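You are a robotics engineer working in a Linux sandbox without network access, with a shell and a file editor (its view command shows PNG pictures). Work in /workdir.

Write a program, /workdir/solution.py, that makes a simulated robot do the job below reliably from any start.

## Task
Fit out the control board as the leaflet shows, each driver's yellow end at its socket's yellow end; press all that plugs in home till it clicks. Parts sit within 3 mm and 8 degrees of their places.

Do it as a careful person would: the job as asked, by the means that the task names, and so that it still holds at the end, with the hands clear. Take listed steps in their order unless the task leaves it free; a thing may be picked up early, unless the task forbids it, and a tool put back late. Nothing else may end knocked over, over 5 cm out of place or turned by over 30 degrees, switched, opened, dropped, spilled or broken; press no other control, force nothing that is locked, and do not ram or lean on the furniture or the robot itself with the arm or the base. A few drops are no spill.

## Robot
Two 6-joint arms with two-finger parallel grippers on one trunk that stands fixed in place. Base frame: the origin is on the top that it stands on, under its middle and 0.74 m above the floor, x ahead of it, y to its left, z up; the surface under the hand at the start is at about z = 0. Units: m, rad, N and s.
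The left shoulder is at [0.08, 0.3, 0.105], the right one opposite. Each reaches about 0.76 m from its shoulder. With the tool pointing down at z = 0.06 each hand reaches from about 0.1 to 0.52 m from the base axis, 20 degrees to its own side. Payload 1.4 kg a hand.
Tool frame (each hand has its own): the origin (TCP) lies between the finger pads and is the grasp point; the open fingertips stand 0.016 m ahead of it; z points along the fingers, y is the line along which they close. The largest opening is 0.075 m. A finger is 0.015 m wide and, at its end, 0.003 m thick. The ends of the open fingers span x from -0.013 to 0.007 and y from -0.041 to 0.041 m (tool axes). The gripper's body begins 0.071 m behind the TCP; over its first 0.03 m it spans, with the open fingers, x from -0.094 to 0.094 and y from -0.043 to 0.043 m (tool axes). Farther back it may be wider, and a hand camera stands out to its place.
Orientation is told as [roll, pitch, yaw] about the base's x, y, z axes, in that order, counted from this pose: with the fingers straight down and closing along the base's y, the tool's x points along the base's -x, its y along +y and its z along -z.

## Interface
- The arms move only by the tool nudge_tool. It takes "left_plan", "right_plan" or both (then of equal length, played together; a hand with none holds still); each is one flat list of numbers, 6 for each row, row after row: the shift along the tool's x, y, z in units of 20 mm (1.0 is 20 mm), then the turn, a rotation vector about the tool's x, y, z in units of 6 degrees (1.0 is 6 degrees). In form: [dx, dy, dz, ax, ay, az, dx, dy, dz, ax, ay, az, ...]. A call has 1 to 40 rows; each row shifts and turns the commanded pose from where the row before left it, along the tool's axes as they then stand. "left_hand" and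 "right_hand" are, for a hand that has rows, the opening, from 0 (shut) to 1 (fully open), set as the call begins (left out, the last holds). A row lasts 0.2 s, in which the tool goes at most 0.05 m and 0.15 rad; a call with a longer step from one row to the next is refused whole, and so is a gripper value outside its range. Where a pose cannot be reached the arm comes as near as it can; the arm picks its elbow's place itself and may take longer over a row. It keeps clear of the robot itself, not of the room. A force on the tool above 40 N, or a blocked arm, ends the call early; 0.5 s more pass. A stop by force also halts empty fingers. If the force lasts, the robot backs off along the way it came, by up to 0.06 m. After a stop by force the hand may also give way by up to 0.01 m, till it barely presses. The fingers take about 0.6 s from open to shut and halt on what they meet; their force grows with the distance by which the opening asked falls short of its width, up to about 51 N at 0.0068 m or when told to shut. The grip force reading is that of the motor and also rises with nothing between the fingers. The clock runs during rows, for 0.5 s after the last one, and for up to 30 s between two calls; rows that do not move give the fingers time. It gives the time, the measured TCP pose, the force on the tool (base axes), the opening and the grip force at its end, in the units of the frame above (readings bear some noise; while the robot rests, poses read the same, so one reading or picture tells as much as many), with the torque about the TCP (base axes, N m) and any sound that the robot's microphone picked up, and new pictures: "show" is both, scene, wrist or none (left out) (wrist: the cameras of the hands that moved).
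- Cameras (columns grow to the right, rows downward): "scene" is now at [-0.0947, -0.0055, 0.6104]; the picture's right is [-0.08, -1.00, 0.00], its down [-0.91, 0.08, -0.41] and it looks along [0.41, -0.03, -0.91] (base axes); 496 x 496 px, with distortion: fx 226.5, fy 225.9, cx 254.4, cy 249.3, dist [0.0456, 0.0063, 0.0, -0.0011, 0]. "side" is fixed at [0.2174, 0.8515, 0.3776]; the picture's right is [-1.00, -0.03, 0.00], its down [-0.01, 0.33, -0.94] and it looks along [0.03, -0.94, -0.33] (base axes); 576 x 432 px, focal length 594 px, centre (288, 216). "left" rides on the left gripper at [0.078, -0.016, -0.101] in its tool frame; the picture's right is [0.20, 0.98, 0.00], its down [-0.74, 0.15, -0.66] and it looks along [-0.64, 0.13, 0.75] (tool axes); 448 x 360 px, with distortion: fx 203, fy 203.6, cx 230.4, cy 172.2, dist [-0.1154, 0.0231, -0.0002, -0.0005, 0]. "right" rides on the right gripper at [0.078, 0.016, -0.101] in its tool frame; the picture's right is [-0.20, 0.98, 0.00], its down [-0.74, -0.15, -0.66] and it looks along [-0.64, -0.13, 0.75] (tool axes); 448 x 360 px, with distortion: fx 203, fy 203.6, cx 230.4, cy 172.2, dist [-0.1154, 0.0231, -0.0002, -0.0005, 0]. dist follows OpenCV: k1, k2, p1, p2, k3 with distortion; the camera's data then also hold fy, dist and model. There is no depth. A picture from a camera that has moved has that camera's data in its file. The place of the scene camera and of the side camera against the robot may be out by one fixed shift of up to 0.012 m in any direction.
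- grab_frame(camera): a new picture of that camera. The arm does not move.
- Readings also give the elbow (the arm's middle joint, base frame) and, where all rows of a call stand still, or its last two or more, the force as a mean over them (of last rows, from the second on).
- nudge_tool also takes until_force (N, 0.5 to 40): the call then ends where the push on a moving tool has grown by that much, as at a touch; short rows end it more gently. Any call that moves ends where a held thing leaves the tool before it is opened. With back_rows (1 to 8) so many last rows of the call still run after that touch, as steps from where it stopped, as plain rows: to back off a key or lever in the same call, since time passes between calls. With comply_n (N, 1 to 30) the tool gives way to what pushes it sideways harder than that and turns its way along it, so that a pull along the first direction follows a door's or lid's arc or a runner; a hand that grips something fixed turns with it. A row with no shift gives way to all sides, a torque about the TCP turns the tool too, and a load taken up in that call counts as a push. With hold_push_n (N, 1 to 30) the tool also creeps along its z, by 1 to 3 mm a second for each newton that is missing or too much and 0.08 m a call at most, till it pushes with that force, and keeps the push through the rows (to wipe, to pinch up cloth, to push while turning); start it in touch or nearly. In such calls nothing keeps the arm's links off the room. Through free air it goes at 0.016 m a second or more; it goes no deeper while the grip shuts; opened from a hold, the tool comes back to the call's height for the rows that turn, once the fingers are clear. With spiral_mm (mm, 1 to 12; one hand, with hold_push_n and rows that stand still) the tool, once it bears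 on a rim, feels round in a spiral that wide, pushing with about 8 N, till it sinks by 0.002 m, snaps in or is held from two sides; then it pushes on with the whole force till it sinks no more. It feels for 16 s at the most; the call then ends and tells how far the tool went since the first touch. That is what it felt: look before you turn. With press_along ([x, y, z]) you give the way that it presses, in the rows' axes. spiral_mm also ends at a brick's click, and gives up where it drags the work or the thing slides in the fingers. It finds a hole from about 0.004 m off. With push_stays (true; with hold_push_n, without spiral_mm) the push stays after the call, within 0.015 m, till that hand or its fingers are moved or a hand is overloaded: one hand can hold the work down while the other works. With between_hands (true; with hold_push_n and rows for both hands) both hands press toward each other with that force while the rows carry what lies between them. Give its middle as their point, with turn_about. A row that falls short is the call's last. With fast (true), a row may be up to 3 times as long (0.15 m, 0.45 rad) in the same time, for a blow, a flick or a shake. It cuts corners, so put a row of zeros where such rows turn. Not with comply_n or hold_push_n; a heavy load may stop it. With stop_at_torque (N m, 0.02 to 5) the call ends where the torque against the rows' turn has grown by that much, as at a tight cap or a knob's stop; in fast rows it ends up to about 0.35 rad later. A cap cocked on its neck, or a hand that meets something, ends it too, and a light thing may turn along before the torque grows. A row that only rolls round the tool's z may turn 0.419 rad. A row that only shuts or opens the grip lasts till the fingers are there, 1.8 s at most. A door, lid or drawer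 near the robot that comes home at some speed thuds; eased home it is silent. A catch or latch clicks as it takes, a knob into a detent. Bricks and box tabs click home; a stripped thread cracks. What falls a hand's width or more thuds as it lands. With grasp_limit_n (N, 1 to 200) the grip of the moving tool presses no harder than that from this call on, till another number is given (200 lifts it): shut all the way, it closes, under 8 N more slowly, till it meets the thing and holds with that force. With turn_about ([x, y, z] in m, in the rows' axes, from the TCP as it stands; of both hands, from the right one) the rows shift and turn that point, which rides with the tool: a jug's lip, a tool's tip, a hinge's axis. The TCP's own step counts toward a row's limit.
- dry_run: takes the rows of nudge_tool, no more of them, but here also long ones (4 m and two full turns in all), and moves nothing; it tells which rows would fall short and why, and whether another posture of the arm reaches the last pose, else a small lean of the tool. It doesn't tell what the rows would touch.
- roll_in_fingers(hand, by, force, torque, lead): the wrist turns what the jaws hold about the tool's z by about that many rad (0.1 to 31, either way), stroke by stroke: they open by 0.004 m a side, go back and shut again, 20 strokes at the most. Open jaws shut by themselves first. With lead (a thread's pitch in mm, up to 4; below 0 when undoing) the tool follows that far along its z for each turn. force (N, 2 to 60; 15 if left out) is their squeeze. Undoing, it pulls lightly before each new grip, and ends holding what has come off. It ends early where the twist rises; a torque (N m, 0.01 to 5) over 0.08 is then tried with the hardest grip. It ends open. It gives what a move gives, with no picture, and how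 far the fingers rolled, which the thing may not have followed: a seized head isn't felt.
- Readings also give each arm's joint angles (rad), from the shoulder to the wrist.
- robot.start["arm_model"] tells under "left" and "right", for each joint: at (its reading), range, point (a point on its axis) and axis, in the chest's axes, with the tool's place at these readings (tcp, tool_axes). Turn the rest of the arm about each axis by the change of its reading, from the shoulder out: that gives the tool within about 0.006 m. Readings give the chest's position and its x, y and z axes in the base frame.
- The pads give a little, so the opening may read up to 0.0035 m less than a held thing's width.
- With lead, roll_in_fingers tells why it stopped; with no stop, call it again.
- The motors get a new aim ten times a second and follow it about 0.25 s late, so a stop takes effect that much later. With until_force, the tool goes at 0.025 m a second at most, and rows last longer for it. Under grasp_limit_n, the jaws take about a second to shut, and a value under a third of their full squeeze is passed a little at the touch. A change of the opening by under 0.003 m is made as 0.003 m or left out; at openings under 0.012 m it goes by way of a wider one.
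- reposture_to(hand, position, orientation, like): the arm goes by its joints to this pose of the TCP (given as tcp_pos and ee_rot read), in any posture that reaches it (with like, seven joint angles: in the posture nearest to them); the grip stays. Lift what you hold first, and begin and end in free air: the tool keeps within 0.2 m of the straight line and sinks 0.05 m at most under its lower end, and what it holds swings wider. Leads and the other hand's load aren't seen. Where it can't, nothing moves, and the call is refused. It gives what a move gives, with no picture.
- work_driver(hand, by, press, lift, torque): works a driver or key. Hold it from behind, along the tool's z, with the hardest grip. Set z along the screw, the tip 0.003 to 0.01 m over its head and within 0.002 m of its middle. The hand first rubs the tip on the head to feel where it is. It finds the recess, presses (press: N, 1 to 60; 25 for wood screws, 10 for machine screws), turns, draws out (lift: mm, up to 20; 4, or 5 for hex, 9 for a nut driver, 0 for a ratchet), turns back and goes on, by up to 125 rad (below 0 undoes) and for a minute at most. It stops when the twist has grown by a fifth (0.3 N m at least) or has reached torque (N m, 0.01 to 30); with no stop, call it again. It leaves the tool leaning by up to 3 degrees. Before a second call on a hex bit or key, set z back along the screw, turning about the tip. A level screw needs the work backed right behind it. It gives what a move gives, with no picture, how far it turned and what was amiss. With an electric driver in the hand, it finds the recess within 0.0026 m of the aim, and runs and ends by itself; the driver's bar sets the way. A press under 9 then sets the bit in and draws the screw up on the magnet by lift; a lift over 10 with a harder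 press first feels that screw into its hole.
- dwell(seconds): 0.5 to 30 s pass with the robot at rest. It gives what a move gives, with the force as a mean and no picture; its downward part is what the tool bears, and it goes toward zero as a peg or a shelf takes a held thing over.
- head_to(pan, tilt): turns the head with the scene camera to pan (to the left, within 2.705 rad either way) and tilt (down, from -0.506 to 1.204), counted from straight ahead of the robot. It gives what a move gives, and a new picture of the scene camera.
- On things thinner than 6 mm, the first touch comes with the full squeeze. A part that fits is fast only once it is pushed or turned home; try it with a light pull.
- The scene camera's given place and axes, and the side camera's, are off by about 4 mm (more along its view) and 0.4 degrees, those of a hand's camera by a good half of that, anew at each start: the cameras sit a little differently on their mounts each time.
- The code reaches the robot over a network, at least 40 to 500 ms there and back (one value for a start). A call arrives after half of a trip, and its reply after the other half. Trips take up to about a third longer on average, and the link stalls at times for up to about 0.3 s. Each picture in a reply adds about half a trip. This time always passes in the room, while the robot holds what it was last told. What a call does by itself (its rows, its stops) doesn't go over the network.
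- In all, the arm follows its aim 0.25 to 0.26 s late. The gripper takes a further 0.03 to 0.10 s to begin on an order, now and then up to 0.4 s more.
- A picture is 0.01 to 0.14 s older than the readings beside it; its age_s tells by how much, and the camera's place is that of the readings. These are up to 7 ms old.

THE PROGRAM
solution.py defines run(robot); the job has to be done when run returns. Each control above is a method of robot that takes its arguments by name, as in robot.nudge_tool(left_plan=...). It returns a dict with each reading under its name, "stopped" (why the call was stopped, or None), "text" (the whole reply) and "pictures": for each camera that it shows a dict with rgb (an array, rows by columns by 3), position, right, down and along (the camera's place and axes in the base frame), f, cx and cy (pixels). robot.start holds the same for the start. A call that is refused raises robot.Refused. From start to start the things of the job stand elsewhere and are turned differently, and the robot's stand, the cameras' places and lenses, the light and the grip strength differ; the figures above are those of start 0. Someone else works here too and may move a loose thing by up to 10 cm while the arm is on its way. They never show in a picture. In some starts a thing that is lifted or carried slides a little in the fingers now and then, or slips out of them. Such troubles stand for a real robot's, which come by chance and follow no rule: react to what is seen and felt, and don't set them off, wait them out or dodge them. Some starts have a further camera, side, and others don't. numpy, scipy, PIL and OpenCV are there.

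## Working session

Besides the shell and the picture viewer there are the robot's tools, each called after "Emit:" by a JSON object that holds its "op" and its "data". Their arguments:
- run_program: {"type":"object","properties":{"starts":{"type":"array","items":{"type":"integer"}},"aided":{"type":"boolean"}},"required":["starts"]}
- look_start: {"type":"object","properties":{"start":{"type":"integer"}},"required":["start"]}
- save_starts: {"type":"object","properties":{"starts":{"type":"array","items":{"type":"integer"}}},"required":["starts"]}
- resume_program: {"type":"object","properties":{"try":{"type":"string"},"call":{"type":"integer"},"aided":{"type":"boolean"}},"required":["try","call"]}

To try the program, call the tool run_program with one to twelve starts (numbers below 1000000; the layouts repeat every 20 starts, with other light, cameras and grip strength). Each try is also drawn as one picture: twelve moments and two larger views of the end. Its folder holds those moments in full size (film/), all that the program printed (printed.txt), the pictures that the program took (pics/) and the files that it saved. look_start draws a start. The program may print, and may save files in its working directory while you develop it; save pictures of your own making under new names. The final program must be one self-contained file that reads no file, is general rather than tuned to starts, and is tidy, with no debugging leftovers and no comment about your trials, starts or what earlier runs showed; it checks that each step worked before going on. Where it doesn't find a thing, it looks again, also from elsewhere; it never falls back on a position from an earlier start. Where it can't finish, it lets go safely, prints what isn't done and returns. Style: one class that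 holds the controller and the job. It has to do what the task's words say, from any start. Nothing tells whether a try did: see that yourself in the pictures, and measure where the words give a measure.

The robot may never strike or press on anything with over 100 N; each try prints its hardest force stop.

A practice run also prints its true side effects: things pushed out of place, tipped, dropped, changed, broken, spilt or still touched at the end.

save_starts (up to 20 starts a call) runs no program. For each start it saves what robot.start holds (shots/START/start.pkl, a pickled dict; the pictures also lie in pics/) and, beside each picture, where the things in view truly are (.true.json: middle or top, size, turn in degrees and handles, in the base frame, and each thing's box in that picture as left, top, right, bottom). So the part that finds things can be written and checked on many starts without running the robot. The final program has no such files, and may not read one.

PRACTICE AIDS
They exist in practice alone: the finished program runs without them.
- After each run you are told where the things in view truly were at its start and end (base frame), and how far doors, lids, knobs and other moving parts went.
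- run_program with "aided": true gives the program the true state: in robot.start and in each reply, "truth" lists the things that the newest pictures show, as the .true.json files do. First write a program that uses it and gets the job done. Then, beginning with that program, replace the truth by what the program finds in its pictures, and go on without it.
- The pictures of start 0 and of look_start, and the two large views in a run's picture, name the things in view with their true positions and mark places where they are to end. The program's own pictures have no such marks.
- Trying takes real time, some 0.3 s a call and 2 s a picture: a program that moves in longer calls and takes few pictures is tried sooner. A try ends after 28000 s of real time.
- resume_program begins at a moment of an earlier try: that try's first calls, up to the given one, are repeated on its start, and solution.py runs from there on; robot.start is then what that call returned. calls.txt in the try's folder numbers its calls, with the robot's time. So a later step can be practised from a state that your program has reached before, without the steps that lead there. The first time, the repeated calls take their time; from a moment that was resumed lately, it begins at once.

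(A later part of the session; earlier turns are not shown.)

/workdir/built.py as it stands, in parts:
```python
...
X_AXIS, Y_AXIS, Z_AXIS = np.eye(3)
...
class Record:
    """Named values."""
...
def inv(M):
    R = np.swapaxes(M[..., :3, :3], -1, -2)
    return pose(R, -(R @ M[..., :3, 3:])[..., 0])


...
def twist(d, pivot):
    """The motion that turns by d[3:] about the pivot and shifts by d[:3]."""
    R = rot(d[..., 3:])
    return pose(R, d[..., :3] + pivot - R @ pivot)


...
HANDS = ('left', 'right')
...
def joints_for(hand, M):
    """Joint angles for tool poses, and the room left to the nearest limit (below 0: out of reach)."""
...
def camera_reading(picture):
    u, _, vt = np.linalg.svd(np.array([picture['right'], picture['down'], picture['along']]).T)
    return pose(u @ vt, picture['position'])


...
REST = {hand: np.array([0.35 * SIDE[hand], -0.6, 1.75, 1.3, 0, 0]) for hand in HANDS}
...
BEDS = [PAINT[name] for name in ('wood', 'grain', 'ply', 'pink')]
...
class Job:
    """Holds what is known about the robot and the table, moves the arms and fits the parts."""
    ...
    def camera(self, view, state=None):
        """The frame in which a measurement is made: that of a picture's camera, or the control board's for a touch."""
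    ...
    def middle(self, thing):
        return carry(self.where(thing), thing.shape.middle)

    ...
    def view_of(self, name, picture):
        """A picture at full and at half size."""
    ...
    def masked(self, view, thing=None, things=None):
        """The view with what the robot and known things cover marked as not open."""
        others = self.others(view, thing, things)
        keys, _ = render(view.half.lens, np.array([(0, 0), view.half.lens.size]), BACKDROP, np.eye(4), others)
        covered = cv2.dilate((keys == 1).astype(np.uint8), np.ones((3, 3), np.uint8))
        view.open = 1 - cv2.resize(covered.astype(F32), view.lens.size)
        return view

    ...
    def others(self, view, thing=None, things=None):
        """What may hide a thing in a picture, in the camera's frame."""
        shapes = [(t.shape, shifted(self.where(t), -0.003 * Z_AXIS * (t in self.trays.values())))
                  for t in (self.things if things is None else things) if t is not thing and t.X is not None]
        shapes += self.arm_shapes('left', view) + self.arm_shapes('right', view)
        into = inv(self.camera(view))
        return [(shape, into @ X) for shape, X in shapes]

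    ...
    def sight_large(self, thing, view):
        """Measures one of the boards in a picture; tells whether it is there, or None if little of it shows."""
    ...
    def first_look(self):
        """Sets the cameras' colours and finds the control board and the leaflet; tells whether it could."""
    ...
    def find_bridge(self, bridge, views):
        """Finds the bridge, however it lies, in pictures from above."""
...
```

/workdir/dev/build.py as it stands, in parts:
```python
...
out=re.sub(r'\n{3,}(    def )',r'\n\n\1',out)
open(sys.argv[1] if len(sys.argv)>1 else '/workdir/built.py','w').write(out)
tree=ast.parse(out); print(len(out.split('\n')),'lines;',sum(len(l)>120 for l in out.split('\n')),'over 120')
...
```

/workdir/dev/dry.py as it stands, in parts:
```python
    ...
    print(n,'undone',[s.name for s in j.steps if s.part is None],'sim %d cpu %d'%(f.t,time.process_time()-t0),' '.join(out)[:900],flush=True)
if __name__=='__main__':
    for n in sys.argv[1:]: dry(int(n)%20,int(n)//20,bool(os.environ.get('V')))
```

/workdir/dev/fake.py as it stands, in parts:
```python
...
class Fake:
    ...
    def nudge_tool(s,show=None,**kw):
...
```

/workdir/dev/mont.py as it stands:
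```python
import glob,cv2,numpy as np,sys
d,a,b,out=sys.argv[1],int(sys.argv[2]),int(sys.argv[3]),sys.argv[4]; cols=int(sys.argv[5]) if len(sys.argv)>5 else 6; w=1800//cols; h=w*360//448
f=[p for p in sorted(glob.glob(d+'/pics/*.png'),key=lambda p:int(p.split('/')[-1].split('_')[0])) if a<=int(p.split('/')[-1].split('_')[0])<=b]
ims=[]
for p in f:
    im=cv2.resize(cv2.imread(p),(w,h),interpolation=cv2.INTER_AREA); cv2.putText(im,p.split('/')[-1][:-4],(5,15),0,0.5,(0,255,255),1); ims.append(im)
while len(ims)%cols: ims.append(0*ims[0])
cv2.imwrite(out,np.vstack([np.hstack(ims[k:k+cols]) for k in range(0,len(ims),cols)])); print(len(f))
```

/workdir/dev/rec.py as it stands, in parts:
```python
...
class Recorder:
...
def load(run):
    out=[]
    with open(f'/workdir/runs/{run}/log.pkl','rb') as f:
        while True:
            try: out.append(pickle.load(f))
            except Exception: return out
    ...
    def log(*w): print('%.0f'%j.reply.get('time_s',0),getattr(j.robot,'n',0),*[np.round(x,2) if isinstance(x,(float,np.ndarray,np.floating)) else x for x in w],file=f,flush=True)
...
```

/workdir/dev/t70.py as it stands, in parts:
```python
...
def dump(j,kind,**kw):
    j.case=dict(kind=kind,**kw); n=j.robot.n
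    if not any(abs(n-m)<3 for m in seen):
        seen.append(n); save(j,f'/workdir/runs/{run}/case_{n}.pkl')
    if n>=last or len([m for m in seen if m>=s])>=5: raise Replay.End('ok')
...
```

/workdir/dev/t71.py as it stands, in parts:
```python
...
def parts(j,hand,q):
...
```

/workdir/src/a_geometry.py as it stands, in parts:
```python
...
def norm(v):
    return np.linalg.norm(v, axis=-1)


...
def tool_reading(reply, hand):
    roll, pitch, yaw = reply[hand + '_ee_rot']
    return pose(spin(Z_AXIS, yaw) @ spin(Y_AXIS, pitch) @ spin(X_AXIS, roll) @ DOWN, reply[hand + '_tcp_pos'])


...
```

View /workdir/dev/m153.png

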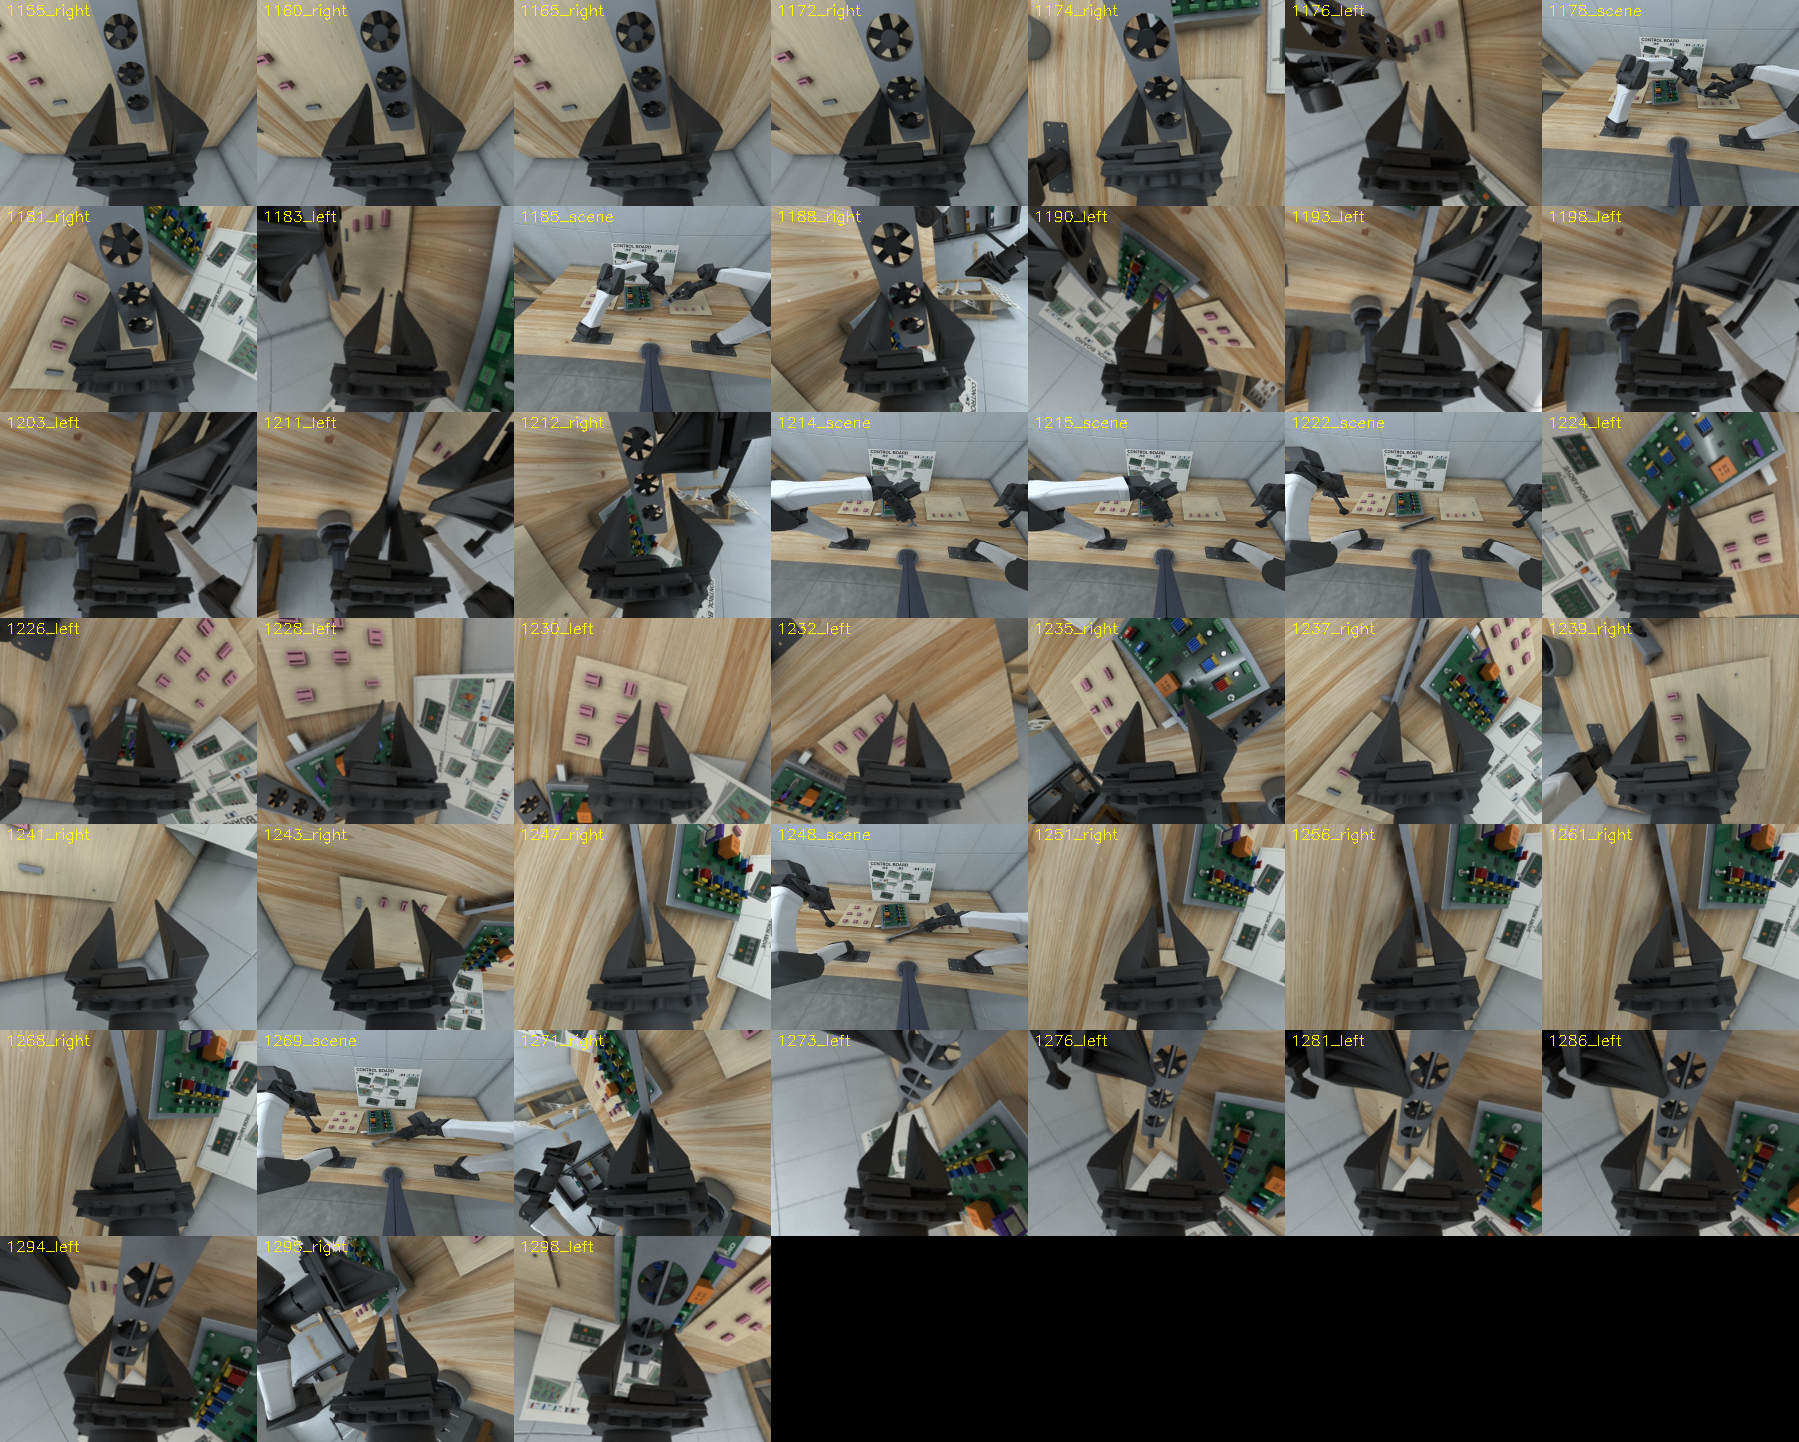

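```bash
cd /workdir/runs/028_start158; grep -v "nudge_tool$" calls.txt | head; ls pics/*scene.png | sed 's/pics.//' | sort -n | tr '\n' ' '; cd ../028_start151; echo; grep -v "nudge_tool$" calls.txt | head -20; for s in 145 150 157; do cd ../028_start$s; ls pics/*.png | sed 's/pics.//' | sort -n | tail -12 | tr '\n' ' '; echo; done
```

```text
3 6.2 s grab_frame
127 310.9 s grab_frame
546 929.6 s grab_frame
601 1017.6 s grab_frame
989 1605.6 s grab_frame
000_scene.png 004_scene.png 155_scene.png 594_scene.png 650_scene.png 1046_scene.png 
3 6.0 s grab_frame
116 273.6 s grab_frame
187 376.4 s grab_frame
296 517.2 s grab_frame
526 837.3 s grab_frame
559 892.2 s grab_frame
653 1056.8 s grab_frame
731 1177.6 s grab_frame
757 1217.2 s grab_frame
783 1257.0 s grab_frame
838 1353.7 s grab_frame
1015 1605.6 s grab_frame
1040 1644.4 s grab_frame
932_right.png 935_right.png 966_right.png 971_right.png 976_right.png 984_right.png 986_right.png 990_right.png 992_left.png 1004_right.png 1005_left.png 1008_right.png 
1008_right.png 1009_right.png 1016_right.png 1018_right.png 1021_right.png 1024_left.png 1031_right.png 1032_left.png 1035_right.png 1040_right.png 1045_right.png 1053_right.png 
1212_right.png 1217_right.png 1247_right.png 1252_right.png 1257_right.png 1262_right.png 1264_right.png 1270_right.png 1272_left.png 1280_right.png 1281_left.png 1284_right.png 
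```

```bash
cd /workdir/runs; ls 028_start158/pics/*.png | sed 's/.*pics.//' | sort -n | awk -F_ '$1>125 && $1<175' | tr '\n' ' '; sed -n 108,130p 028_start158/calls.txt | tr '\n' ';'; python3 /workdir/dev/mont.py 028_start158 135 165 /workdir/dev/m158.png 4; python3 - <<'EOF'
import cv2,numpy as np
ims=[cv2.imread(p) for p in ('028_start145/pics/1008_right.png','028_start145/pics/986_right.png','028_start150/pics/1053_right.png','028_start150/pics/1009_right.png','028_start157/pics/1284_right.png','028_start157/pics/1217_right.png')]
cv2.imwrite('/workdir/dev/mend.png',cv2.resize(np.vstack([np.hstack(ims[0::2]),np.hstack(ims[1::2])]),None,fx=1.3,fy=1.3))
EOF
```

```text
127_left.png 130_right.png 133_right.png 139_right.png 142_right.png 151_right.png 152_left.png 155_scene.png 158_right.png 160_left.png 164_left.png 169_left.png 174_left.png 108 284.8 s nudge_tool;109 285.7 s nudge_tool;110 286.6 s nudge_tool;111 287.5 s nudge_tool;112 288.4 s nudge_tool;113 290.0 s nudge_tool;114 290.9 s nudge_tool;115 291.8 s nudge_tool;116 293.7 s nudge_tool;117 294.6 s nudge_tool;118 295.5 s nudge_tool;119 296.4 s nudge_tool;120 302.1 s nudge_tool;121 303.2 s nudge_tool;122 304.5 s nudge_tool;123 305.4 s nudge_tool;124 307.1 s nudge_tool;125 309.5 s nudge_tool;126 310.8 s nudge_tool;127 310.9 s grab_frame;128 313.9 s nudge_tool;129 318.8 s nudge_tool;130 319.7 s nudge_tool;8
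```

View /workdir/dev/m158.png

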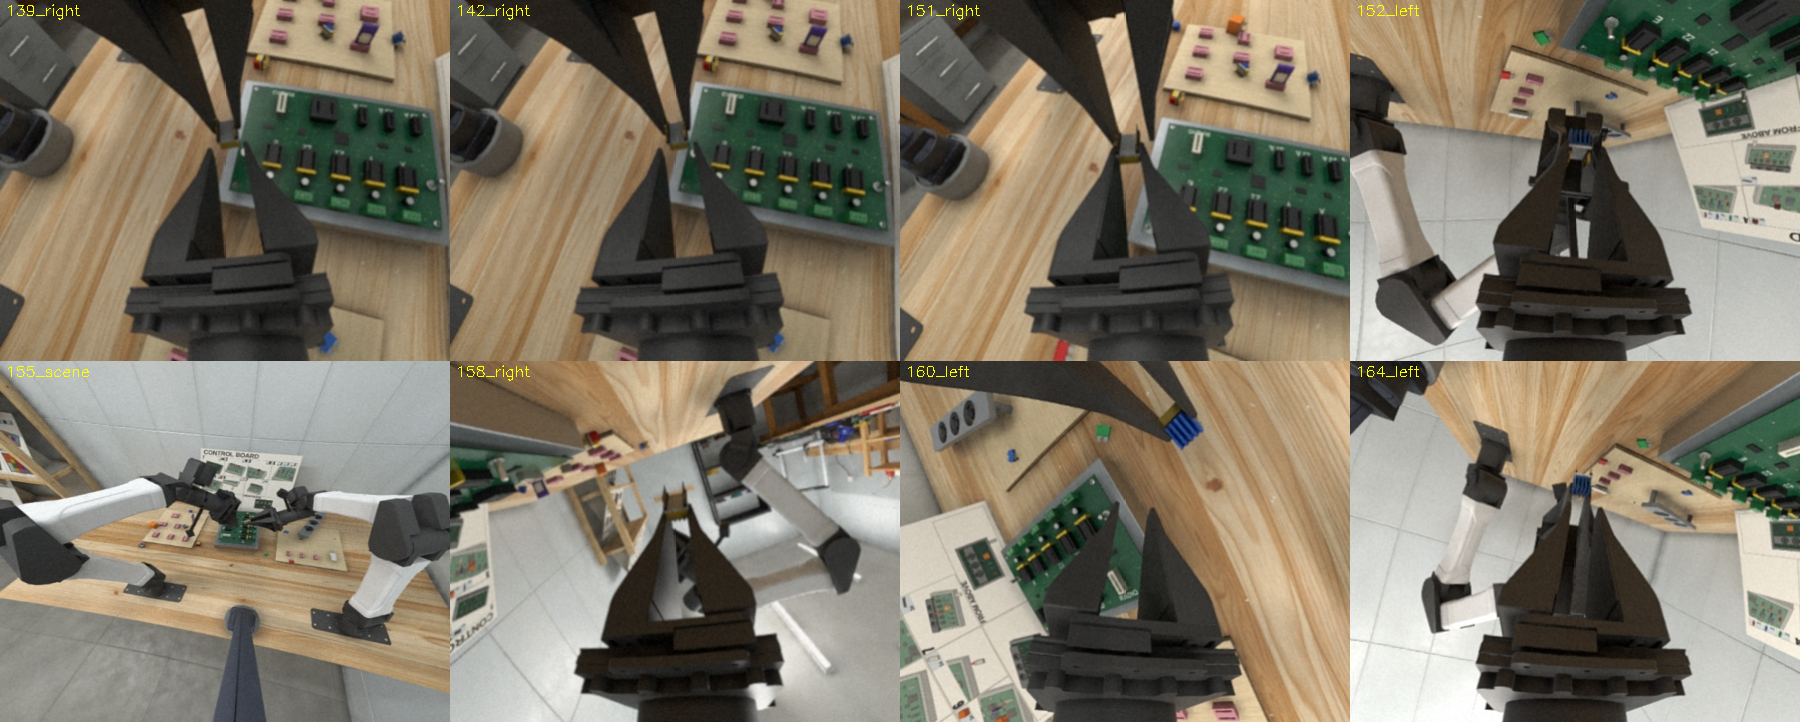

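View /workdir/dev/mend.png

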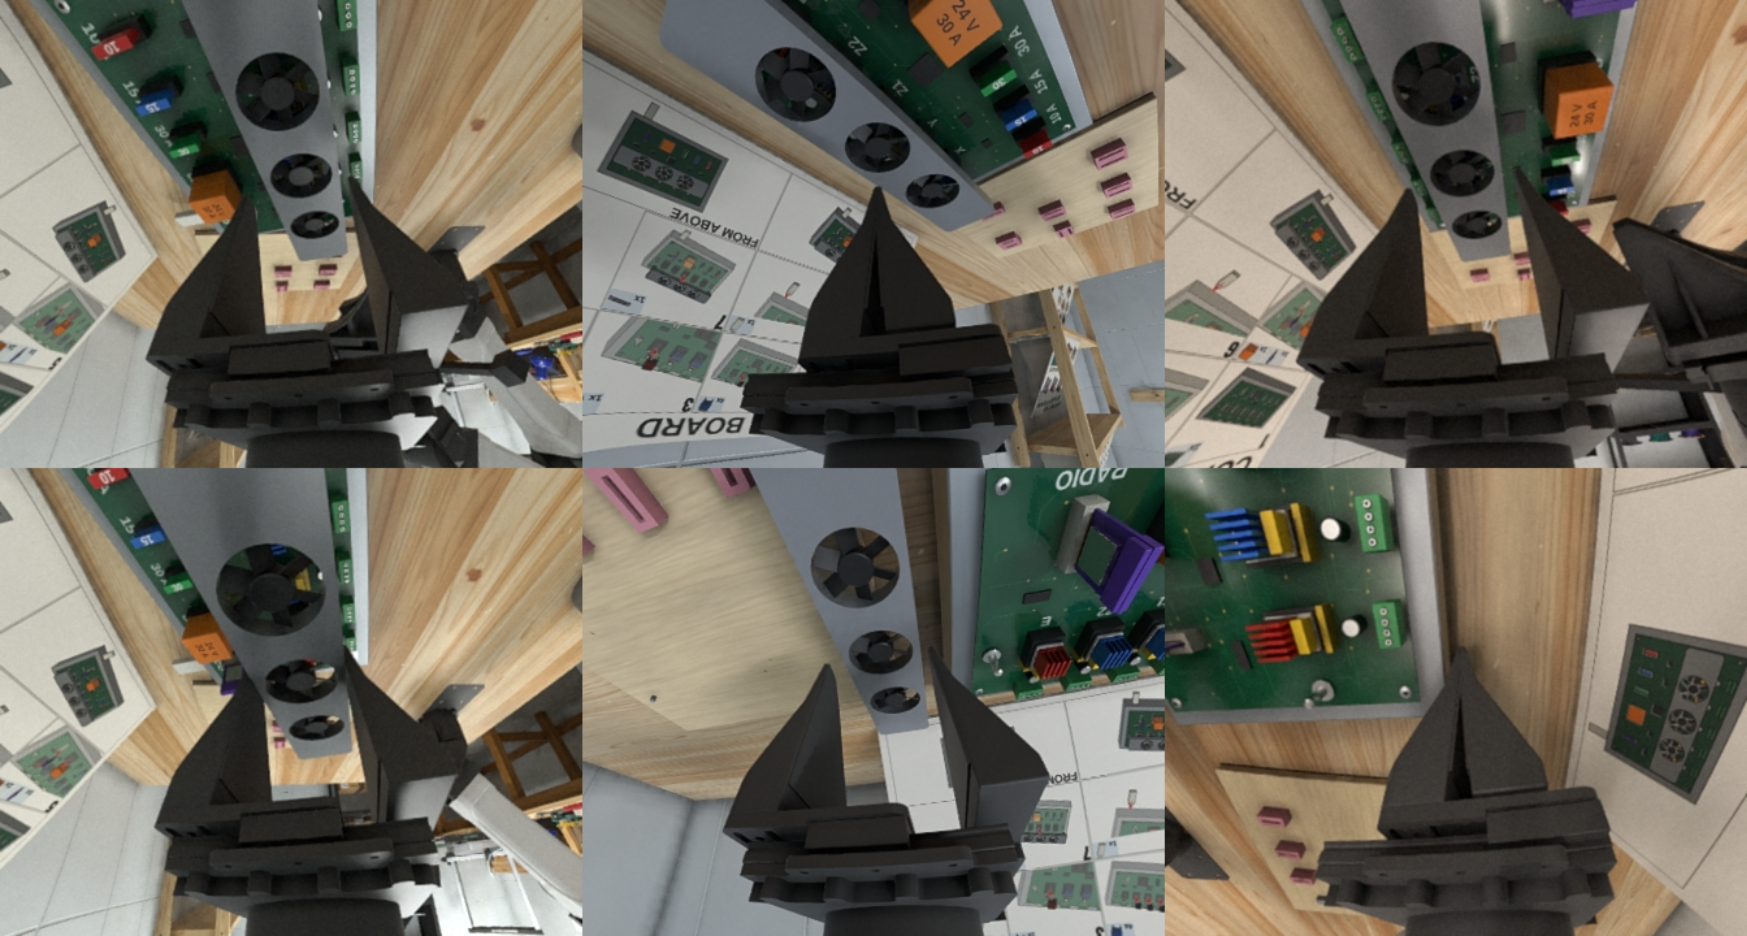

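```bash
cd /workdir; python3 - <<'EOF'
import json,numpy as np
for n in ('127_left','152_left','142_right','151_right'):
    j=json.load(open(f'runs/028_start158/pics/{n}.json')); print(n,j['position'],j['along'])
EOF
cp solution.py dev/solution_028.py
cat > solution.py <<'EOF'
def run(robot):
    print(robot.start['text'])
EOF
```

```text
127_left [0.2428, 0.1466, 0.1523] [0.5509, -0.8335, -0.0432]
152_left [0.2338, 0.1645, 0.1731] [0.5443, -0.8381, -0.0353]
142_right [0.354, -0.0429, 0.2531] [-0.1688, 0.3036, -0.9377]
151_right [0.3438, -0.0252, 0.256] [-0.2333, 0.3705, -0.8991]
```

Emit:
{"op": "resume_program", "data": {"try": "028_start158", "call": 122}}

```text
start 158: the program ran to its end; ended at 305 s after 0 calls; force stops 0; side effects: cb driver2 is still touched; picture: runs/029_start158/film.png
truly, at the start (base frame, m): control board middle [0.427, 0.086, 0.03], turned -176.0 degrees; fan bridge middle [0.515, -0.214, 0.025], turned -24.0 degrees; axis driver module middle [0.246, 0.448, 0.008], turned -37.0 degrees; axis driver module middle [0.398, 0.318, 0.017], turned 42.0 degrees; axis driver module middle [0.46, 0.474, 0.011], turned 86.0 degrees; axis driver module middle [0.521, 0.341, 0.013], turned 0.0 degrees; extruder driver module middle [0.304, 0.229, 0.01], turned -95.0 degrees; blade fuse middle [0.283, -0.138, 0.011], turned 7.0 degrees; blade fuse middle [0.46, -0.115, 0.011], turned -27.0 degrees; blade fuse middle [0.305, -0.044, 0.002], turned 47.0 degrees; bed relay middle [0.377, 0.45, 0.023], turned 77.0 degrees; radio card middle [0.455, 0.3, 0.033], turned -90.0 degrees; memory stick middle [0.337, -0.285, 0.02], turned -90.0 degrees; parts board middle [0.395, 0.355, 0.01], turned -90.0 degrees; parts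 board middle [0.395, -0.205, 0.01], turned -90.0 degrees; leaflet middle [0.681, 0.109, 0.133], turned -90.0 degrees
truly, at the end (base frame, m): control board middle [0.427, 0.086, 0.03], turned -176.0 degrees; fan bridge middle [0.515, -0.214, 0.025], turned -24.0 degrees; axis driver module middle [0.246, 0.448, 0.008], turned -37.0 degrees; axis driver module middle [0.398, 0.318, 0.017], turned 42.0 degrees; axis driver module middle [0.307, 0.042, 0.146], turned 20.0 degrees; axis driver module middle [0.521, 0.341, 0.013], turned 0.0 degrees; extruder driver module middle [0.304, 0.229, 0.01], turned -95.0 degrees; blade fuse middle [0.283, -0.138, 0.011], turned 7.0 degrees; blade fuse middle [0.305, -0.044, 0.002], turned 47.0 degrees; bed relay middle [0.377, 0.45, 0.023], turned 77.0 degrees; radio card middle [0.455, 0.3, 0.033], turned -90.0 degrees; memory stick middle [0.337, -0.285, 0.02], turned -90.0 degrees; parts board middle [0.395, -0.205, 0.01], turned -90.0 degrees; parts board middle [0.395, 0.355, 0.01], turned -90.0 degrees; leaflet middle [0.681, 0.109, 0.133], turned -90.0 degrees
time_s: 304.5
left_tcp_pos: [0.3028, 0.0561, 0.1624]
left_ee_rot: [0.094, -0.821, -1.201]
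left_contact_force: [3.6, -6.0, -5.0]
left_wrist_torque: [0.05, -0.15, 0.17]
left_gripper_width: 0.021
left_gripper_force: 0.0
left_joint angles: [0.7, -0.265, 0.0, 2.075, 0.543, 1.3, -0.347]
left_elbow: [0.022, 0.3319, 0.3601]
right_tcp_pos: [0.3132, 0.0275, 0.1437]
right_ee_rot: [0.22, 1.148, -0.929]
right_contact_force: [-5.6, 5.4, 2.0]
right_wrist_torque: [0.04, 0.18, -0.1]
right_gripper_width: 0.0161
right_gripper_force: 58.1
right_joint angles: [0.49, 0.401, 0.0, 1.841, 0.7, 0.419, 1.691]
right_elbow: [0.1691, -0.2421, 0.3481]
left joints allow a turn about the tool's z of: [1.745, -2.443]
chest position: [0.0001, 0.0001, 0.105]
chest axes: [[1.0, 0.0, 0.0], [0.0, 1.0, 0.0], [0.0, 0.0, 1.0]]
head pan, tilt: [0.206, 0.946]
```

Emit:
{"op": "resume_program", "data": {"try": "028_start158", "call": 120}}

```text
start 158: the program ran to its end; ended at 302 s after 0 calls; force stops 0; side effects: cb driver2 is still touched; picture: runs/030_start158/film.png
truly, at the start (base frame, m): control board middle [0.427, 0.086, 0.03], turned -176.0 degrees; fan bridge middle [0.515, -0.214, 0.025], turned -24.0 degrees; axis driver module middle [0.246, 0.448, 0.008], turned -37.0 degrees; axis driver module middle [0.398, 0.318, 0.017], turned 42.0 degrees; axis driver module middle [0.46, 0.474, 0.011], turned 86.0 degrees; axis driver module middle [0.521, 0.341, 0.013], turned 0.0 degrees; extruder driver module middle [0.304, 0.229, 0.01], turned -95.0 degrees; blade fuse middle [0.283, -0.138, 0.011], turned 7.0 degrees; blade fuse middle [0.46, -0.115, 0.011], turned -27.0 degrees; blade fuse middle [0.305, -0.044, 0.002], turned 47.0 degrees; bed relay middle [0.377, 0.45, 0.023], turned 77.0 degrees; radio card middle [0.455, 0.3, 0.033], turned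 -90.0 degrees; memory stick middle [0.337, -0.285, 0.02], turned -90.0 degrees; parts board middle [0.395, 0.355, 0.01], turned -90.0 degrees; parts board middle [0.395, -0.205, 0.01], turned -90.0 degrees; leaflet middle [0.681, 0.109, 0.133], turned -90.0 degrees
truly, at the end (base frame, m): control board middle [0.427, 0.086, 0.03], turned -176.0 degrees; fan bridge middle [0.515, -0.214, 0.025], turned -24.0 degrees; axis driver module middle [0.246, 0.448, 0.008], turned -37.0 degrees; axis driver module middle [0.398, 0.318, 0.017], turned 42.0 degrees; axis driver module middle [0.324, 0.031, 0.125], turned 22.0 degrees; axis driver module middle [0.521, 0.341, 0.013], turned 0.0 degrees; extruder driver module middle [0.304, 0.229, 0.01], turned -95.0 degrees; blade fuse middle [0.283, -0.138, 0.011], turned 7.0 degrees; blade fuse middle [0.46, -0.115, 0.011], turned -27.0 degrees; blade fuse middle [0.305, -0.044, 0.002], turned 47.0 degrees; bed relay middle [0.377, 0.45, 0.023], turned 77.0 degrees; radio card middle [0.455, 0.3, 0.033], turned -90.0 degrees; memory stick middle [0.337, -0.285, 0.02], turned -90.0 degrees; parts board middle [0.395, -0.205, 0.01], turned -90.0 degrees; parts board middle [0.395, 0.355, 0.01], turned -90.0 degrees; leaflet middle [0.681, 0.109, 0.133], turned -90.0 degrees
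time_s: 302.1
left_tcp_pos: [0.3142, 0.0401, 0.1407]
left_ee_rot: [0.11, -0.81, -1.196]
left_contact_force: [0.6, 0.7, -0.4]
left_mean force: [0.58, 0.33, 0.1]
left_wrist_torque: [0.04, -0.04, -0.17]
left_gripper_width: 0.0142
left_gripper_force: 58.3
left_joint angles: [0.73, -0.187, 0.0, 2.1, 0.438, 1.342, -0.325]
left_elbow: [0.0391, 0.319, 0.3641]
right_tcp_pos: [0.3263, 0.017, 0.126]
right_ee_rot: [0.19, 1.051, -1.002]
right_contact_force: [0.3, -0.4, -0.3]
right_mean force: [-0.18, -0.81, 0.47]
right_wrist_torque: [-0.05, 0.1, 0.17]
right_gripper_width: 0.0164
right_gripper_force: 58.0
right_joint angles: [0.459, 0.401, 0.0, 1.845, 0.703, 0.52, 1.684]
right_elbow: [0.17, -0.2449, 0.3481]
right joints allow a turn about the tool's z of: [0.349, -3.84]
chest position: [0.0001, 0.0001, 0.105]
chest axes: [[1.0, 0.0, 0.0], [0.0, 1.0, 0.0], [0.0, 0.0, 1.0]]
head pan, tilt: [0.206, 0.946]
```

```bash
cd /workdir; cat > solution.py <<'EOF'
def run(robot):
    def show(r):
        print({k: r[k] for k in r if k.endswith(('tcp_pos', 'contact_force', 'gripper_width'))}, r.get('stopped'))
    show(robot.start)
    for w in (0.031, 0.045):
        show(robot.nudge_tool(left_plan=[0.0] * 12, left_hand=w / 0.075))
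    show(robot.nudge_tool(left_plan=[0, 0, -0.5, 0, 0, 0] * 2))
EOF
```

```text
(no output)
```

Emit:
{"op": "resume_program", "data": {"try": "028_start158", "call": 122}}

```text
start 158: the program ran to its end; ended at 308 s after 3 calls; force stops 0; side effects: cb driver2 is still touched; picture: runs/031_start158/film.png
truly, at the start (base frame, m): control board middle [0.427, 0.086, 0.03], turned -176.0 degrees; fan bridge middle [0.515, -0.214, 0.025], turned -24.0 degrees; axis driver module middle [0.246, 0.448, 0.008], turned -37.0 degrees; axis driver module middle [0.398, 0.318, 0.017], turned 42.0 degrees; axis driver module middle [0.46, 0.474, 0.011], turned 86.0 degrees; axis driver module middle [0.521, 0.341, 0.013], turned 0.0 degrees; extruder driver module middle [0.304, 0.229, 0.01], turned -95.0 degrees; blade fuse middle [0.283, -0.138, 0.011], turned 7.0 degrees; blade fuse middle [0.46, -0.115, 0.011], turned -27.0 degrees; blade fuse middle [0.305, -0.044, 0.002], turned 47.0 degrees; bed relay middle [0.377, 0.45, 0.023], turned 77.0 degrees; radio card middle [0.455, 0.3, 0.033], turned -90.0 degrees; memory stick middle [0.337, -0.285, 0.02], turned -90.0 degrees; parts board middle [0.395, 0.355, 0.01], turned -90.0 degrees; parts board middle [0.395, -0.205, 0.01], turned -90.0 degrees; leaflet middle [0.681, 0.109, 0.133], turned -90.0 degrees
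truly, at the end (base frame, m): control board middle [0.427, 0.086, 0.03], turned -176.0 degrees; fan bridge middle [0.515, -0.214, 0.025], turned -24.0 degrees; axis driver module middle [0.246, 0.448, 0.008], turned -37.0 degrees; axis driver module middle [0.398, 0.318, 0.017], turned 42.0 degrees; axis driver module middle [0.299, 0.047, 0.159], turned 21.0 degrees; axis driver module middle [0.521, 0.341, 0.013], turned 0.0 degrees; extruder driver module middle [0.304, 0.229, 0.01], turned -95.0 degrees; blade fuse middle [0.283, -0.138, 0.011], turned 7.0 degrees; blade fuse middle [0.46, -0.115, 0.011], turned -27.0 degrees; blade fuse middle [0.305, -0.044, 0.002], turned 47.0 degrees; bed relay middle [0.377, 0.45, 0.023], turned 77.0 degrees; radio card middle [0.455, 0.3, 0.033], turned -90.0 degrees; memory stick middle [0.337, -0.285, 0.02], turned -90.0 degrees; parts board middle [0.395, -0.205, 0.01], turned -90.0 degrees; parts board middle [0.395, 0.355, 0.01], turned -90.0 degrees; leaflet middle [0.681, 0.109, 0.133], turned -90.0 degrees
{'left_tcp_pos': [0.3028, 0.0561, 0.1624], 'left_contact_force': [3.6, -6.0, -5.0], 'left_gripper_width': 0.021, 'right_tcp_pos': [0.3132, 0.0275, 0.1437], 'right_contact_force': [-5.6, 5.4, 2.0], 'right_gripper_width': 0.0161} None
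{'left_tcp_pos': [0.3061, 0.058, 0.1645], 'left_contact_force': [4.4, -5.1, -5.5], 'left_gripper_width': 0.031, 'right_tcp_pos': [0.3122, 0.0276, 0.1449], 'right_contact_force': [-3.9, 4.6, 4.4], 'right_gripper_width': 0.0158} None
{'left_tcp_pos': [0.3097, 0.0602, 0.1671], 'left_contact_force': [4.8, -4.4, -4.2], 'left_gripper_width': 0.0448, 'right_tcp_pos': [0.3113, 0.0278, 0.1463], 'right_contact_force': [-3.9, 3.9, 4.1], 'right_gripper_width': 0.016} None
{'left_tcp_pos': [0.3044, 0.0658, 0.177], 'left_contact_force': [4.9, -7.8, -7.6], 'left_gripper_width': 0.0449, 'right_tcp_pos': [0.3058, 0.0322, 0.1549], 'right_contact_force': [-4.1, 7.5, 6.5], 'right_gripper_width': 0.0158} None
```

```bash
cd /workdir; cp dev/solution_028.py solution.py; cat dev/rec.py | head -80
```

```text
import os; os.environ["OPENBLAS_NUM_THREADS"]="1"
import sys,pickle,time; sys.path[:0]=['/workdir/src','/workdir/dev']
import numpy as np
np.set_printoptions(precision=2,suppress=True,linewidth=200)
class Recorder:
    def __init__(s,robot):
        s.robot=robot; s.start=robot.start; s.Refused=robot.Refused; s.f=open('log.pkl','wb'); s.n=0; os.path.exists('src') or os.system('mkdir -p src; cp /workdir/src/*.py src/'); s.put('start',{},robot.start)
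    def put(s,*a): pickle.dump(a,s.f); s.f.flush()
    def __getattr__(s,name):
        def call(**kw):
            r=getattr(s.robot,name)(**kw); s.n+=1; s.put(name,kw,r); return r
        return call
def load(run):
    out=[]
    with open(f'/workdir/runs/{run}/log.pkl','rb') as f:
        while True:
            try: out.append(pickle.load(f))
            except Exception: return out
def logger(j,name='notes.txt'):
    f=open(name,'w')
    def log(*w): print('%.0f'%j.reply.get('time_s',0),getattr(j.robot,'n',0),*[np.round(x,2) if isinstance(x,(float,np.ndarray,np.floating)) else x for x in w],file=f,flush=True)
    j.log=log
def save(j,path):
    d={k:v for k,v in vars(j).items() if k not in('robot','log','lenses','lens','shown','fit')+EVENTS}; d['reply']={k:v for k,v in j.reply.items() if k!='pictures'}
    S=[(t.shape,t.shape.stencils,t.shape.grasps) for t in j.things]
    for sh,*_ in S: sh.stencils=sh.grasps=None
    pickle.dump(d,open(path,'wb'))
    for sh,st,gr in S: sh.stencils,sh.grasps=st,gr
def restore(cls,path,robot=None):
    j=cls(); vars(j).update(pickle.load(open(path,'rb'))); j.robot=robot; j.lenses={}; j.lens={}; vars(j).setdefault('shunned',[])
    for s in j.steps: vars(s).setdefault('shifts',0)
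    run=os.path.dirname(path)
    with open(run+'/log.pkl','rb') as f: st=pickle.load(f)[2]
    if 'pictures' in st and hasattr(j,'view_of'):
        for h in st['pictures']:
            if h!='side': j.view_of(h,st['pictures'][h])
    return j
class Replay:
    """Feeds recorded replies back, from call number first on."""
    class Refused(Exception): pass
    class End(BaseException): pass
    def __init__(s,run,first=0): s.L=load(run); s.start=s.L[0][2]; s.n=first
    def __getattr__(s,name):
        def call(**kw):
            s.n+=1
            if s.n>=len(s.L) or s.L[s.n][0]!=name or set(s.L[s.n][1])!=set(kw): raise Replay.End(s.n)
            return s.L[s.n][2]
        return call
def shower(j):
    """Saves a zoomed overlay for each look."""
    import cv2; from mont import overlay,zoom; from d_vision import window_of,carry,inv,crop
    os.makedirs('look',exist_ok=True)
    def shown(view,part):
        if part.X is None: return
        m=carry(inv(j.camera(view)),j.middle(part)); w=window_of(view.lens,m[None],45 if part.shape.radius<.05 else 180)
        if np.diff(w,axis=0).min()<10: return
        f=3 if part.shape.radius<.05 else 1
        im=np.hstack([zoom(np.clip(crop(view.rgb,w),0,255).astype(np.uint8),f),overlay(j,view,[part,j.board],f,w)])
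        cv2.imwrite('look/%04d_%s.jpg'%(j.robot.n,view.name),im[...,::-1],[1,92])
    j.shown=shown
def events(j,path='events.pkl'):
    """Records estimator events for passive replays."""
    f=open(path,'wb')
    def wrap(name):
        inner=getattr(j,name)
        def call(*a):
            b=[('part',j.parts.index(x)) if any(x is p for p in j.parts) else x for x in a]
            pickle.dump((j.robot.n+(name=='look'),name,b),f); f.flush(); return inner(*a)
        setattr(j,name,call)
    for name in EVENTS:
        if hasattr(j,name): wrap(name)
EVENTS=('look','attach','bear','release')
def stream(path):
    out=[]
    with open(path,'rb') as f:
        while True:
            try: out.append(pickle.load(f))
            except Exception: return out
def passive(cls,run,first,last=10**9,each=None,log=None):
    L=load(run); j=restore(cls,f'/workdir/runs/{run}/job_{first}.pkl'); E=stream(f'/workdir/runs/{run}/events.pkl'); from a_geometry import Record
```

```bash
cd /workdir; grep -n "self.log" src/j_handle.py | cut -c1-190; grep -h "shut\|took" runs/027_start121/notes.txt | head -8
```

```text
64:        self.log('part', part.name, part.holder, view.name, 'near' if fit.near else 'wide', fit.there, *fit.words, 'miss', miss * 1e3, 'odds', odds)
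117:        self.log('grasp', hand, 'reach', reach, 'room', room * 1e3)
139:        self.log('shut', hand, self.opening[hand] * 1e3, grasp.width * 1e3, self.reply[hand + '_gripper_force'], off[:3] * 1e3)
154:        self.log('WEDGED', pink / (area + 1), area)
305 99 shut left 19.8 20.3 52.6 [ 0.46 -0.24 -0.36]
348 123 shut right 12.9 13.0 53.2 [ 1.15 -0.28 -0.65]
424 167 shut left 19.4 20.3 52.2 [0.07 0.09 0.8 ]
464 191 shut right 12.9 13.0 52.9 [ 0.32  0.35 -0.38]
535 230 shut left 19.4 20.3 52.8 [-0.17  0.21 -0.13]
576 252 shut right 12.9 13.0 52.9 [-0.3  -0.    0.13]
663 305 shut left 19.4 20.3 53.0 [ 0.12  0.03 -1.3 ]
704 329 shut right 12.9 13.0 52.9 [-0.02 -0.09 -0.94]
```

```bash
cd /workdir/dev; cat > t90.py <<'EOF'
import glob,sys,re,pickle
from rec import *
from a_geometry import tool_reading
rows=[]
for d in sorted(glob.glob('/workdir/runs/02[4-7]_start*')):
    run=d.split('/')[-1]
    try: notes=open(d+'/notes.txt').read().split('\n')
    except Exception: continue
    L=[]
    with open(d+'/log.pkl','rb') as f:
        while True:
            try: a=pickle.load(f)
            except Exception: break
            a[2].pop('pictures',None); L.append(a)
    step=''
    for l in notes:
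        w=l.split()
        if len(w)>3 and w[2]=='STEP': step=' '.join(w[3:])
        if len(w)>6 and w[2]=='shut':
            n,h=int(w[1]),w[3]; o='left' if h=='right' else 'right'; op,wd=float(w[4]),float(w[5])
            if n+3>=len(L): continue
            r=L[n][2]; passing=r[o+'_gripper_force']>30 and np.linalg.norm(np.subtract(r[h+'_tcp_pos'],r[o+'_tcp_pos']))<0.09
            drag=np.nan; par=np.nan
            if passing:
                par=abs(tool_reading(r,h)[:3,1]@tool_reading(r,o)[:3,1])
                if o+'_hand' in L[n+1][1]: drag=1e3*np.linalg.norm(np.subtract(L[n+2][2][h+'_tcp_pos'],L[n+1][2][h+'_tcp_pos']))
            rows.append((run,n,step,passing,op-wd,wd,drag,par))
pickle.dump(rows,open('shuts.pkl','wb'))
P=[r for r in rows if r[3]]
print(len(rows),len(P))
print('pass: op-wd pct',np.percentile([r[4] for r in P if np.isfinite(r[6])],[0,1,10,50,90,95,99,100]))
print('drag pct',np.nanpercentile([r[6] for r in P],[50,90,95,99,100]))
for r in sorted(P,key=lambda r:-r[4])[:22]: print(r[0],r[1],r[2],np.round(r[4:],2))
print('--')
for r in sorted([r for r in P if np.isfinite(r[6])],key=lambda r:-r[6])[:12]: print(r[0],r[1],r[2],np.round(r[4:],2))
EOF
timeout 500 python3 t90.py
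```

```text
716 362
pass: op-wd pct [-1.4 -1.3 -1.1 -0.8 -0.1  0.   0.9  1.3]
drag pct [0.1  0.3  0.5  1.23 3.74]
027_start129 737 15 A fuse [5.3 5.  nan 1. ]
027_start132 723 15 A fuse [5.1 5.  nan 1. ]
027_start127 609 10 A fuse [4.6 5.  nan 1. ]
027_start134 127 X driver [ 4.5  14.     nan  0.08]
025_start92 677 10 A fuse [ 4.  5. nan  1.]
025_start92 1286 memory stick [ 3.8 18.   nan  1. ]
027_start132 697 15 A fuse [3.8 5.  nan 1. ]
025_start92 631 10 A fuse [3.6 5.  nan 1. ]
027_start127 584 10 A fuse [3.6 5.  nan 1. ]
027_start129 711 15 A fuse [3.4 5.  nan 1. ]
027_start128 976 radio card [3.4 1.6 nan 0. ]
027_start128 1001 radio card [3.4 1.6 nan 0. ]
027_start128 922 radio card [3.2  1.6   nan 0.01]
027_start128 949 radio card [3.2  1.6   nan 0.01]
027_start123 725 extruder driver [ 2.1 14.   nan  1. ]
025_start99 117 X driver [ 1.3  13.    0.14  0.  ]
025_start84 117 X driver [ 1.1  13.    0.1   0.08]
025_start97 528 extruder driver [ 1.   13.    0.67  0.  ]
025_start95 242 Y driver [ 0.9  13.    0.    0.02]
025_start95 424 Z2 driver [ 0.9  13.    0.    0.02]
025_start99 187 Y driver [ 0.8  13.    0.14  0.02]
025_start97 453 Z2 driver [ 0.7  13.    0.1   0.06]
--
025_start95 146 X driver [-1.4  14.    3.74  0.  ]
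025_start83 1439 fan bridge [-0.6  46.    1.96  0.06]
025_start83 1412 fan bridge [-0.5  10.    1.27  0.12]
027_start133 1299 fan bridge [-0.6  46.    1.24  0.02]
027_start137 444 Z2 driver [-1.1  14.    1.22  0.17]
027_start129 1184 fan bridge [-0.6  46.    1.16  0.04]
026_start116 268 memory stick [-0.9   9.    1.    0.05]
025_start92 1840 memory stick [-1.1 18.   1.   1. ]
027_start121 650 30 A fuse [-1.    4.    0.9   0.05]
025_start83 255 Y driver [-1.3  14.    0.79  0.12]
027_start128 446 Z2 driver [-0.1  13.    0.71  0.04]
025_start97 528 extruder driver [ 1.   13.    0.67  0.  ]
```

```bash
cd /workdir/dev; cat ../runs/028_start153/pics/1237_right.json; echo; cat ../runs/028_start153/pics/000_scene.json; echo; ls ../runs/028_start153/pics/*.png | sed 's/.*pics.//' | sort -n | head -18 | tr '\n' ' '; cat > t91.py <<'EOF'
"""Bridge search on the saved pictures of a run without logs."""
import sys,glob,json,importlib.util,os
from rec import *
import cv2
spec=importlib.util.spec_from_file_location('S',os.environ.get('BUILT','/workdir/built.py')); S=importlib.util.module_from_spec(spec); spec.loader.exec_module(S); globals().update({k:v for k,v in vars(S).items() if k[0]!='_'})
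cv2.setNumThreads(1)
def pic(p):
    d=json.load(open(p[:-3]+'json')); d['rgb']=cv2.imread(p)[...,::-1].copy(); return d
def num(p): return int(p.split('/')[-1].split('_')[0])
def name(p): return p.split('_')[-1][:-4]
def make(run):
    files=sorted(glob.glob(f'/workdir/runs/{run}/pics/*.png'),key=num)
    start=pickle.load(open('/workdir/runs/027_start121/log.pkl','rb'))[2]
    mounts={h:inv(tool_reading(start,h))@camera_reading(start['pictures'][h]) for h in HANDS}
    return files,start,mounts
def job(run,k):
    files,_,_=make(run); start=pickle.load(open(f'/workdir/shots/{k}/start.pkl','rb'))
    j=Job(Record(start=start)); assert j.first_look(); return j,files
def view(j,p,opening):
    h=name(p); d=pic(p); j.q=dict(REST); j.opening=dict(opening)
    if h!='scene': j.q[h]=joints_for(h,camera_reading(d)@inv(j.mounts[h]))[0]
    return j.view_of(h,d)
def survey(j,files,opening):
    views=[]
    for p in files:
        v=view(j,p,opening); j.sight_large(j.board,v); views.append(v)
    return [j.masked(v,things=[j.board,j.leaflet]) for v in views]
FLIP=twist(np.r_[0,0,0,np.pi,0,0],0.035*Z_AXIS)
def report(j,views,tag):
    b=j.parts[-1]; b.X=None; got=[]; inner=j.refined
    def refined(*a,**k):
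        r=inner(*a,**k); got.append((a,r)); return r
    j.refined=refined; j.find_bridge(b,views); j.refined=inner
    a,best=max(got,key=lambda g:g[1].value); shots=a[0]
    allshots=[Record(view=v,into=inv(j.camera(v)),others=j.others(v,b),grounds=BEDS,grain=1) for v in views]
    out=[]
    for sh in (shots,allshots):
        out.append([round(inner(sh,Record(shape=b.shape,X=best.X@F),[1.5]*3+[0.5]*5).value) for F in (np.eye(4),FLIP)])
    print(tag,[round(g[1].value) for g in got],'mid',j.middle(b)*1e3,'z axis',b.X[:3,2],'same/flip',out,flush=True)
if __name__=='__main__':
    for k in map(int,sys.argv[1:]):
        j,files=job(f'028_start{k}',k)
        first=[p for p in files if num(p)>0][:11]
        report(j,survey(j,first,dict(left=.075,right=.075)),k)
        if k==153:
            report(j,survey(j,[p for p in files if 1222<=num(p)<=1243],dict(left=.016,right=.052)),'153 second')
EOF
```

```text
{"position": [0.2384, -0.0566, 0.2617], "right": [0.6158, 0.7027, 0.3562], "down": [0.6763, -0.7034, 0.2185], "along": [0.4041, 0.1063, -0.9085], "f": 203.0, "cx": 230.4, "cy": 172.2, "fy": 203.6, "dist": [-0.1154, 0.0231, -0.0002, -0.0005, 0], "model": "radial", "age_s": 0.03}
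{"position": [-0.0839, 0.0077, 0.6203], "right": [0.1006, -0.9949, 0.0], "down": [-0.8399, -0.0849, -0.5361], "along": [0.5334, 0.0539, -0.8441], "f": 221.1, "cx": 254.4, "cy": 249.3, "fy": 220.6, "dist": [0.0456, 0.0063, 0.0, -0.0011, 0], "model": "radial", "age_s": 0.026}
000_left.png 000_right.png 000_scene.png 000_side.png 004_scene.png 006_left.png 009_left.png 011_left.png 014_left.png 016_left.png 020_right.png 023_right.png 025_right.png 028_right.png 030_right.png 035_left.png 038_left.png 041_left.png 
```

Emit:
{"op": "save_starts", "data": {"starts": [140,144,145,150,151,155,158,159,146,153,157,152]}}

```text
shots/140: start.pkl, pics/000_scene.true.json, pics/000_right.true.json, pics/000_left.true.json, pics/000_side.true.json
shots/144: start.pkl, pics/000_scene.true.json, pics/000_right.true.json, pics/000_left.true.json, pics/000_side.true.json
shots/145: start.pkl, pics/000_scene.true.json, pics/000_right.true.json, pics/000_left.true.json, pics/000_side.true.json
shots/150: start.pkl, pics/000_scene.true.json, pics/000_right.true.json, pics/000_left.true.json, pics/000_side.true.json
shots/151: start.pkl, pics/000_scene.true.json, pics/000_right.true.json, pics/000_left.true.json, pics/000_side.true.json
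shots/155: start.pkl, pics/000_scene.true.json, pics/000_right.true.json, pics/000_left.true.json, pics/000_side.true.json
shots/158: start.pkl, pics/000_scene.true.json, pics/000_right.true.json, pics/000_left.true.json, pics/000_side.true.json
shots/159: start.pkl, pics/000_scene.true.json, pics/000_right.true.json, pics/000_left.true.json, pics/000_side.true.json
shots/146: start.pkl, pics/000_scene.true.json, pics/000_right.true.json, pics/000_left.true.json, pics/000_side.true.json
shots/153: start.pkl, pics/000_scene.true.json, pics/000_right.true.json, pics/000_left.true.json, pics/000_side.true.json
shots/157: start.pkl, pics/000_scene.true.json, pics/000_right.true.json, pics/000_left.true.json, pics/000_side.true.json
shots/152: start.pkl, pics/000_scene.true.json, pics/000_right.true.json, pics/000_left.true.json, pics/000_side.true.json
```

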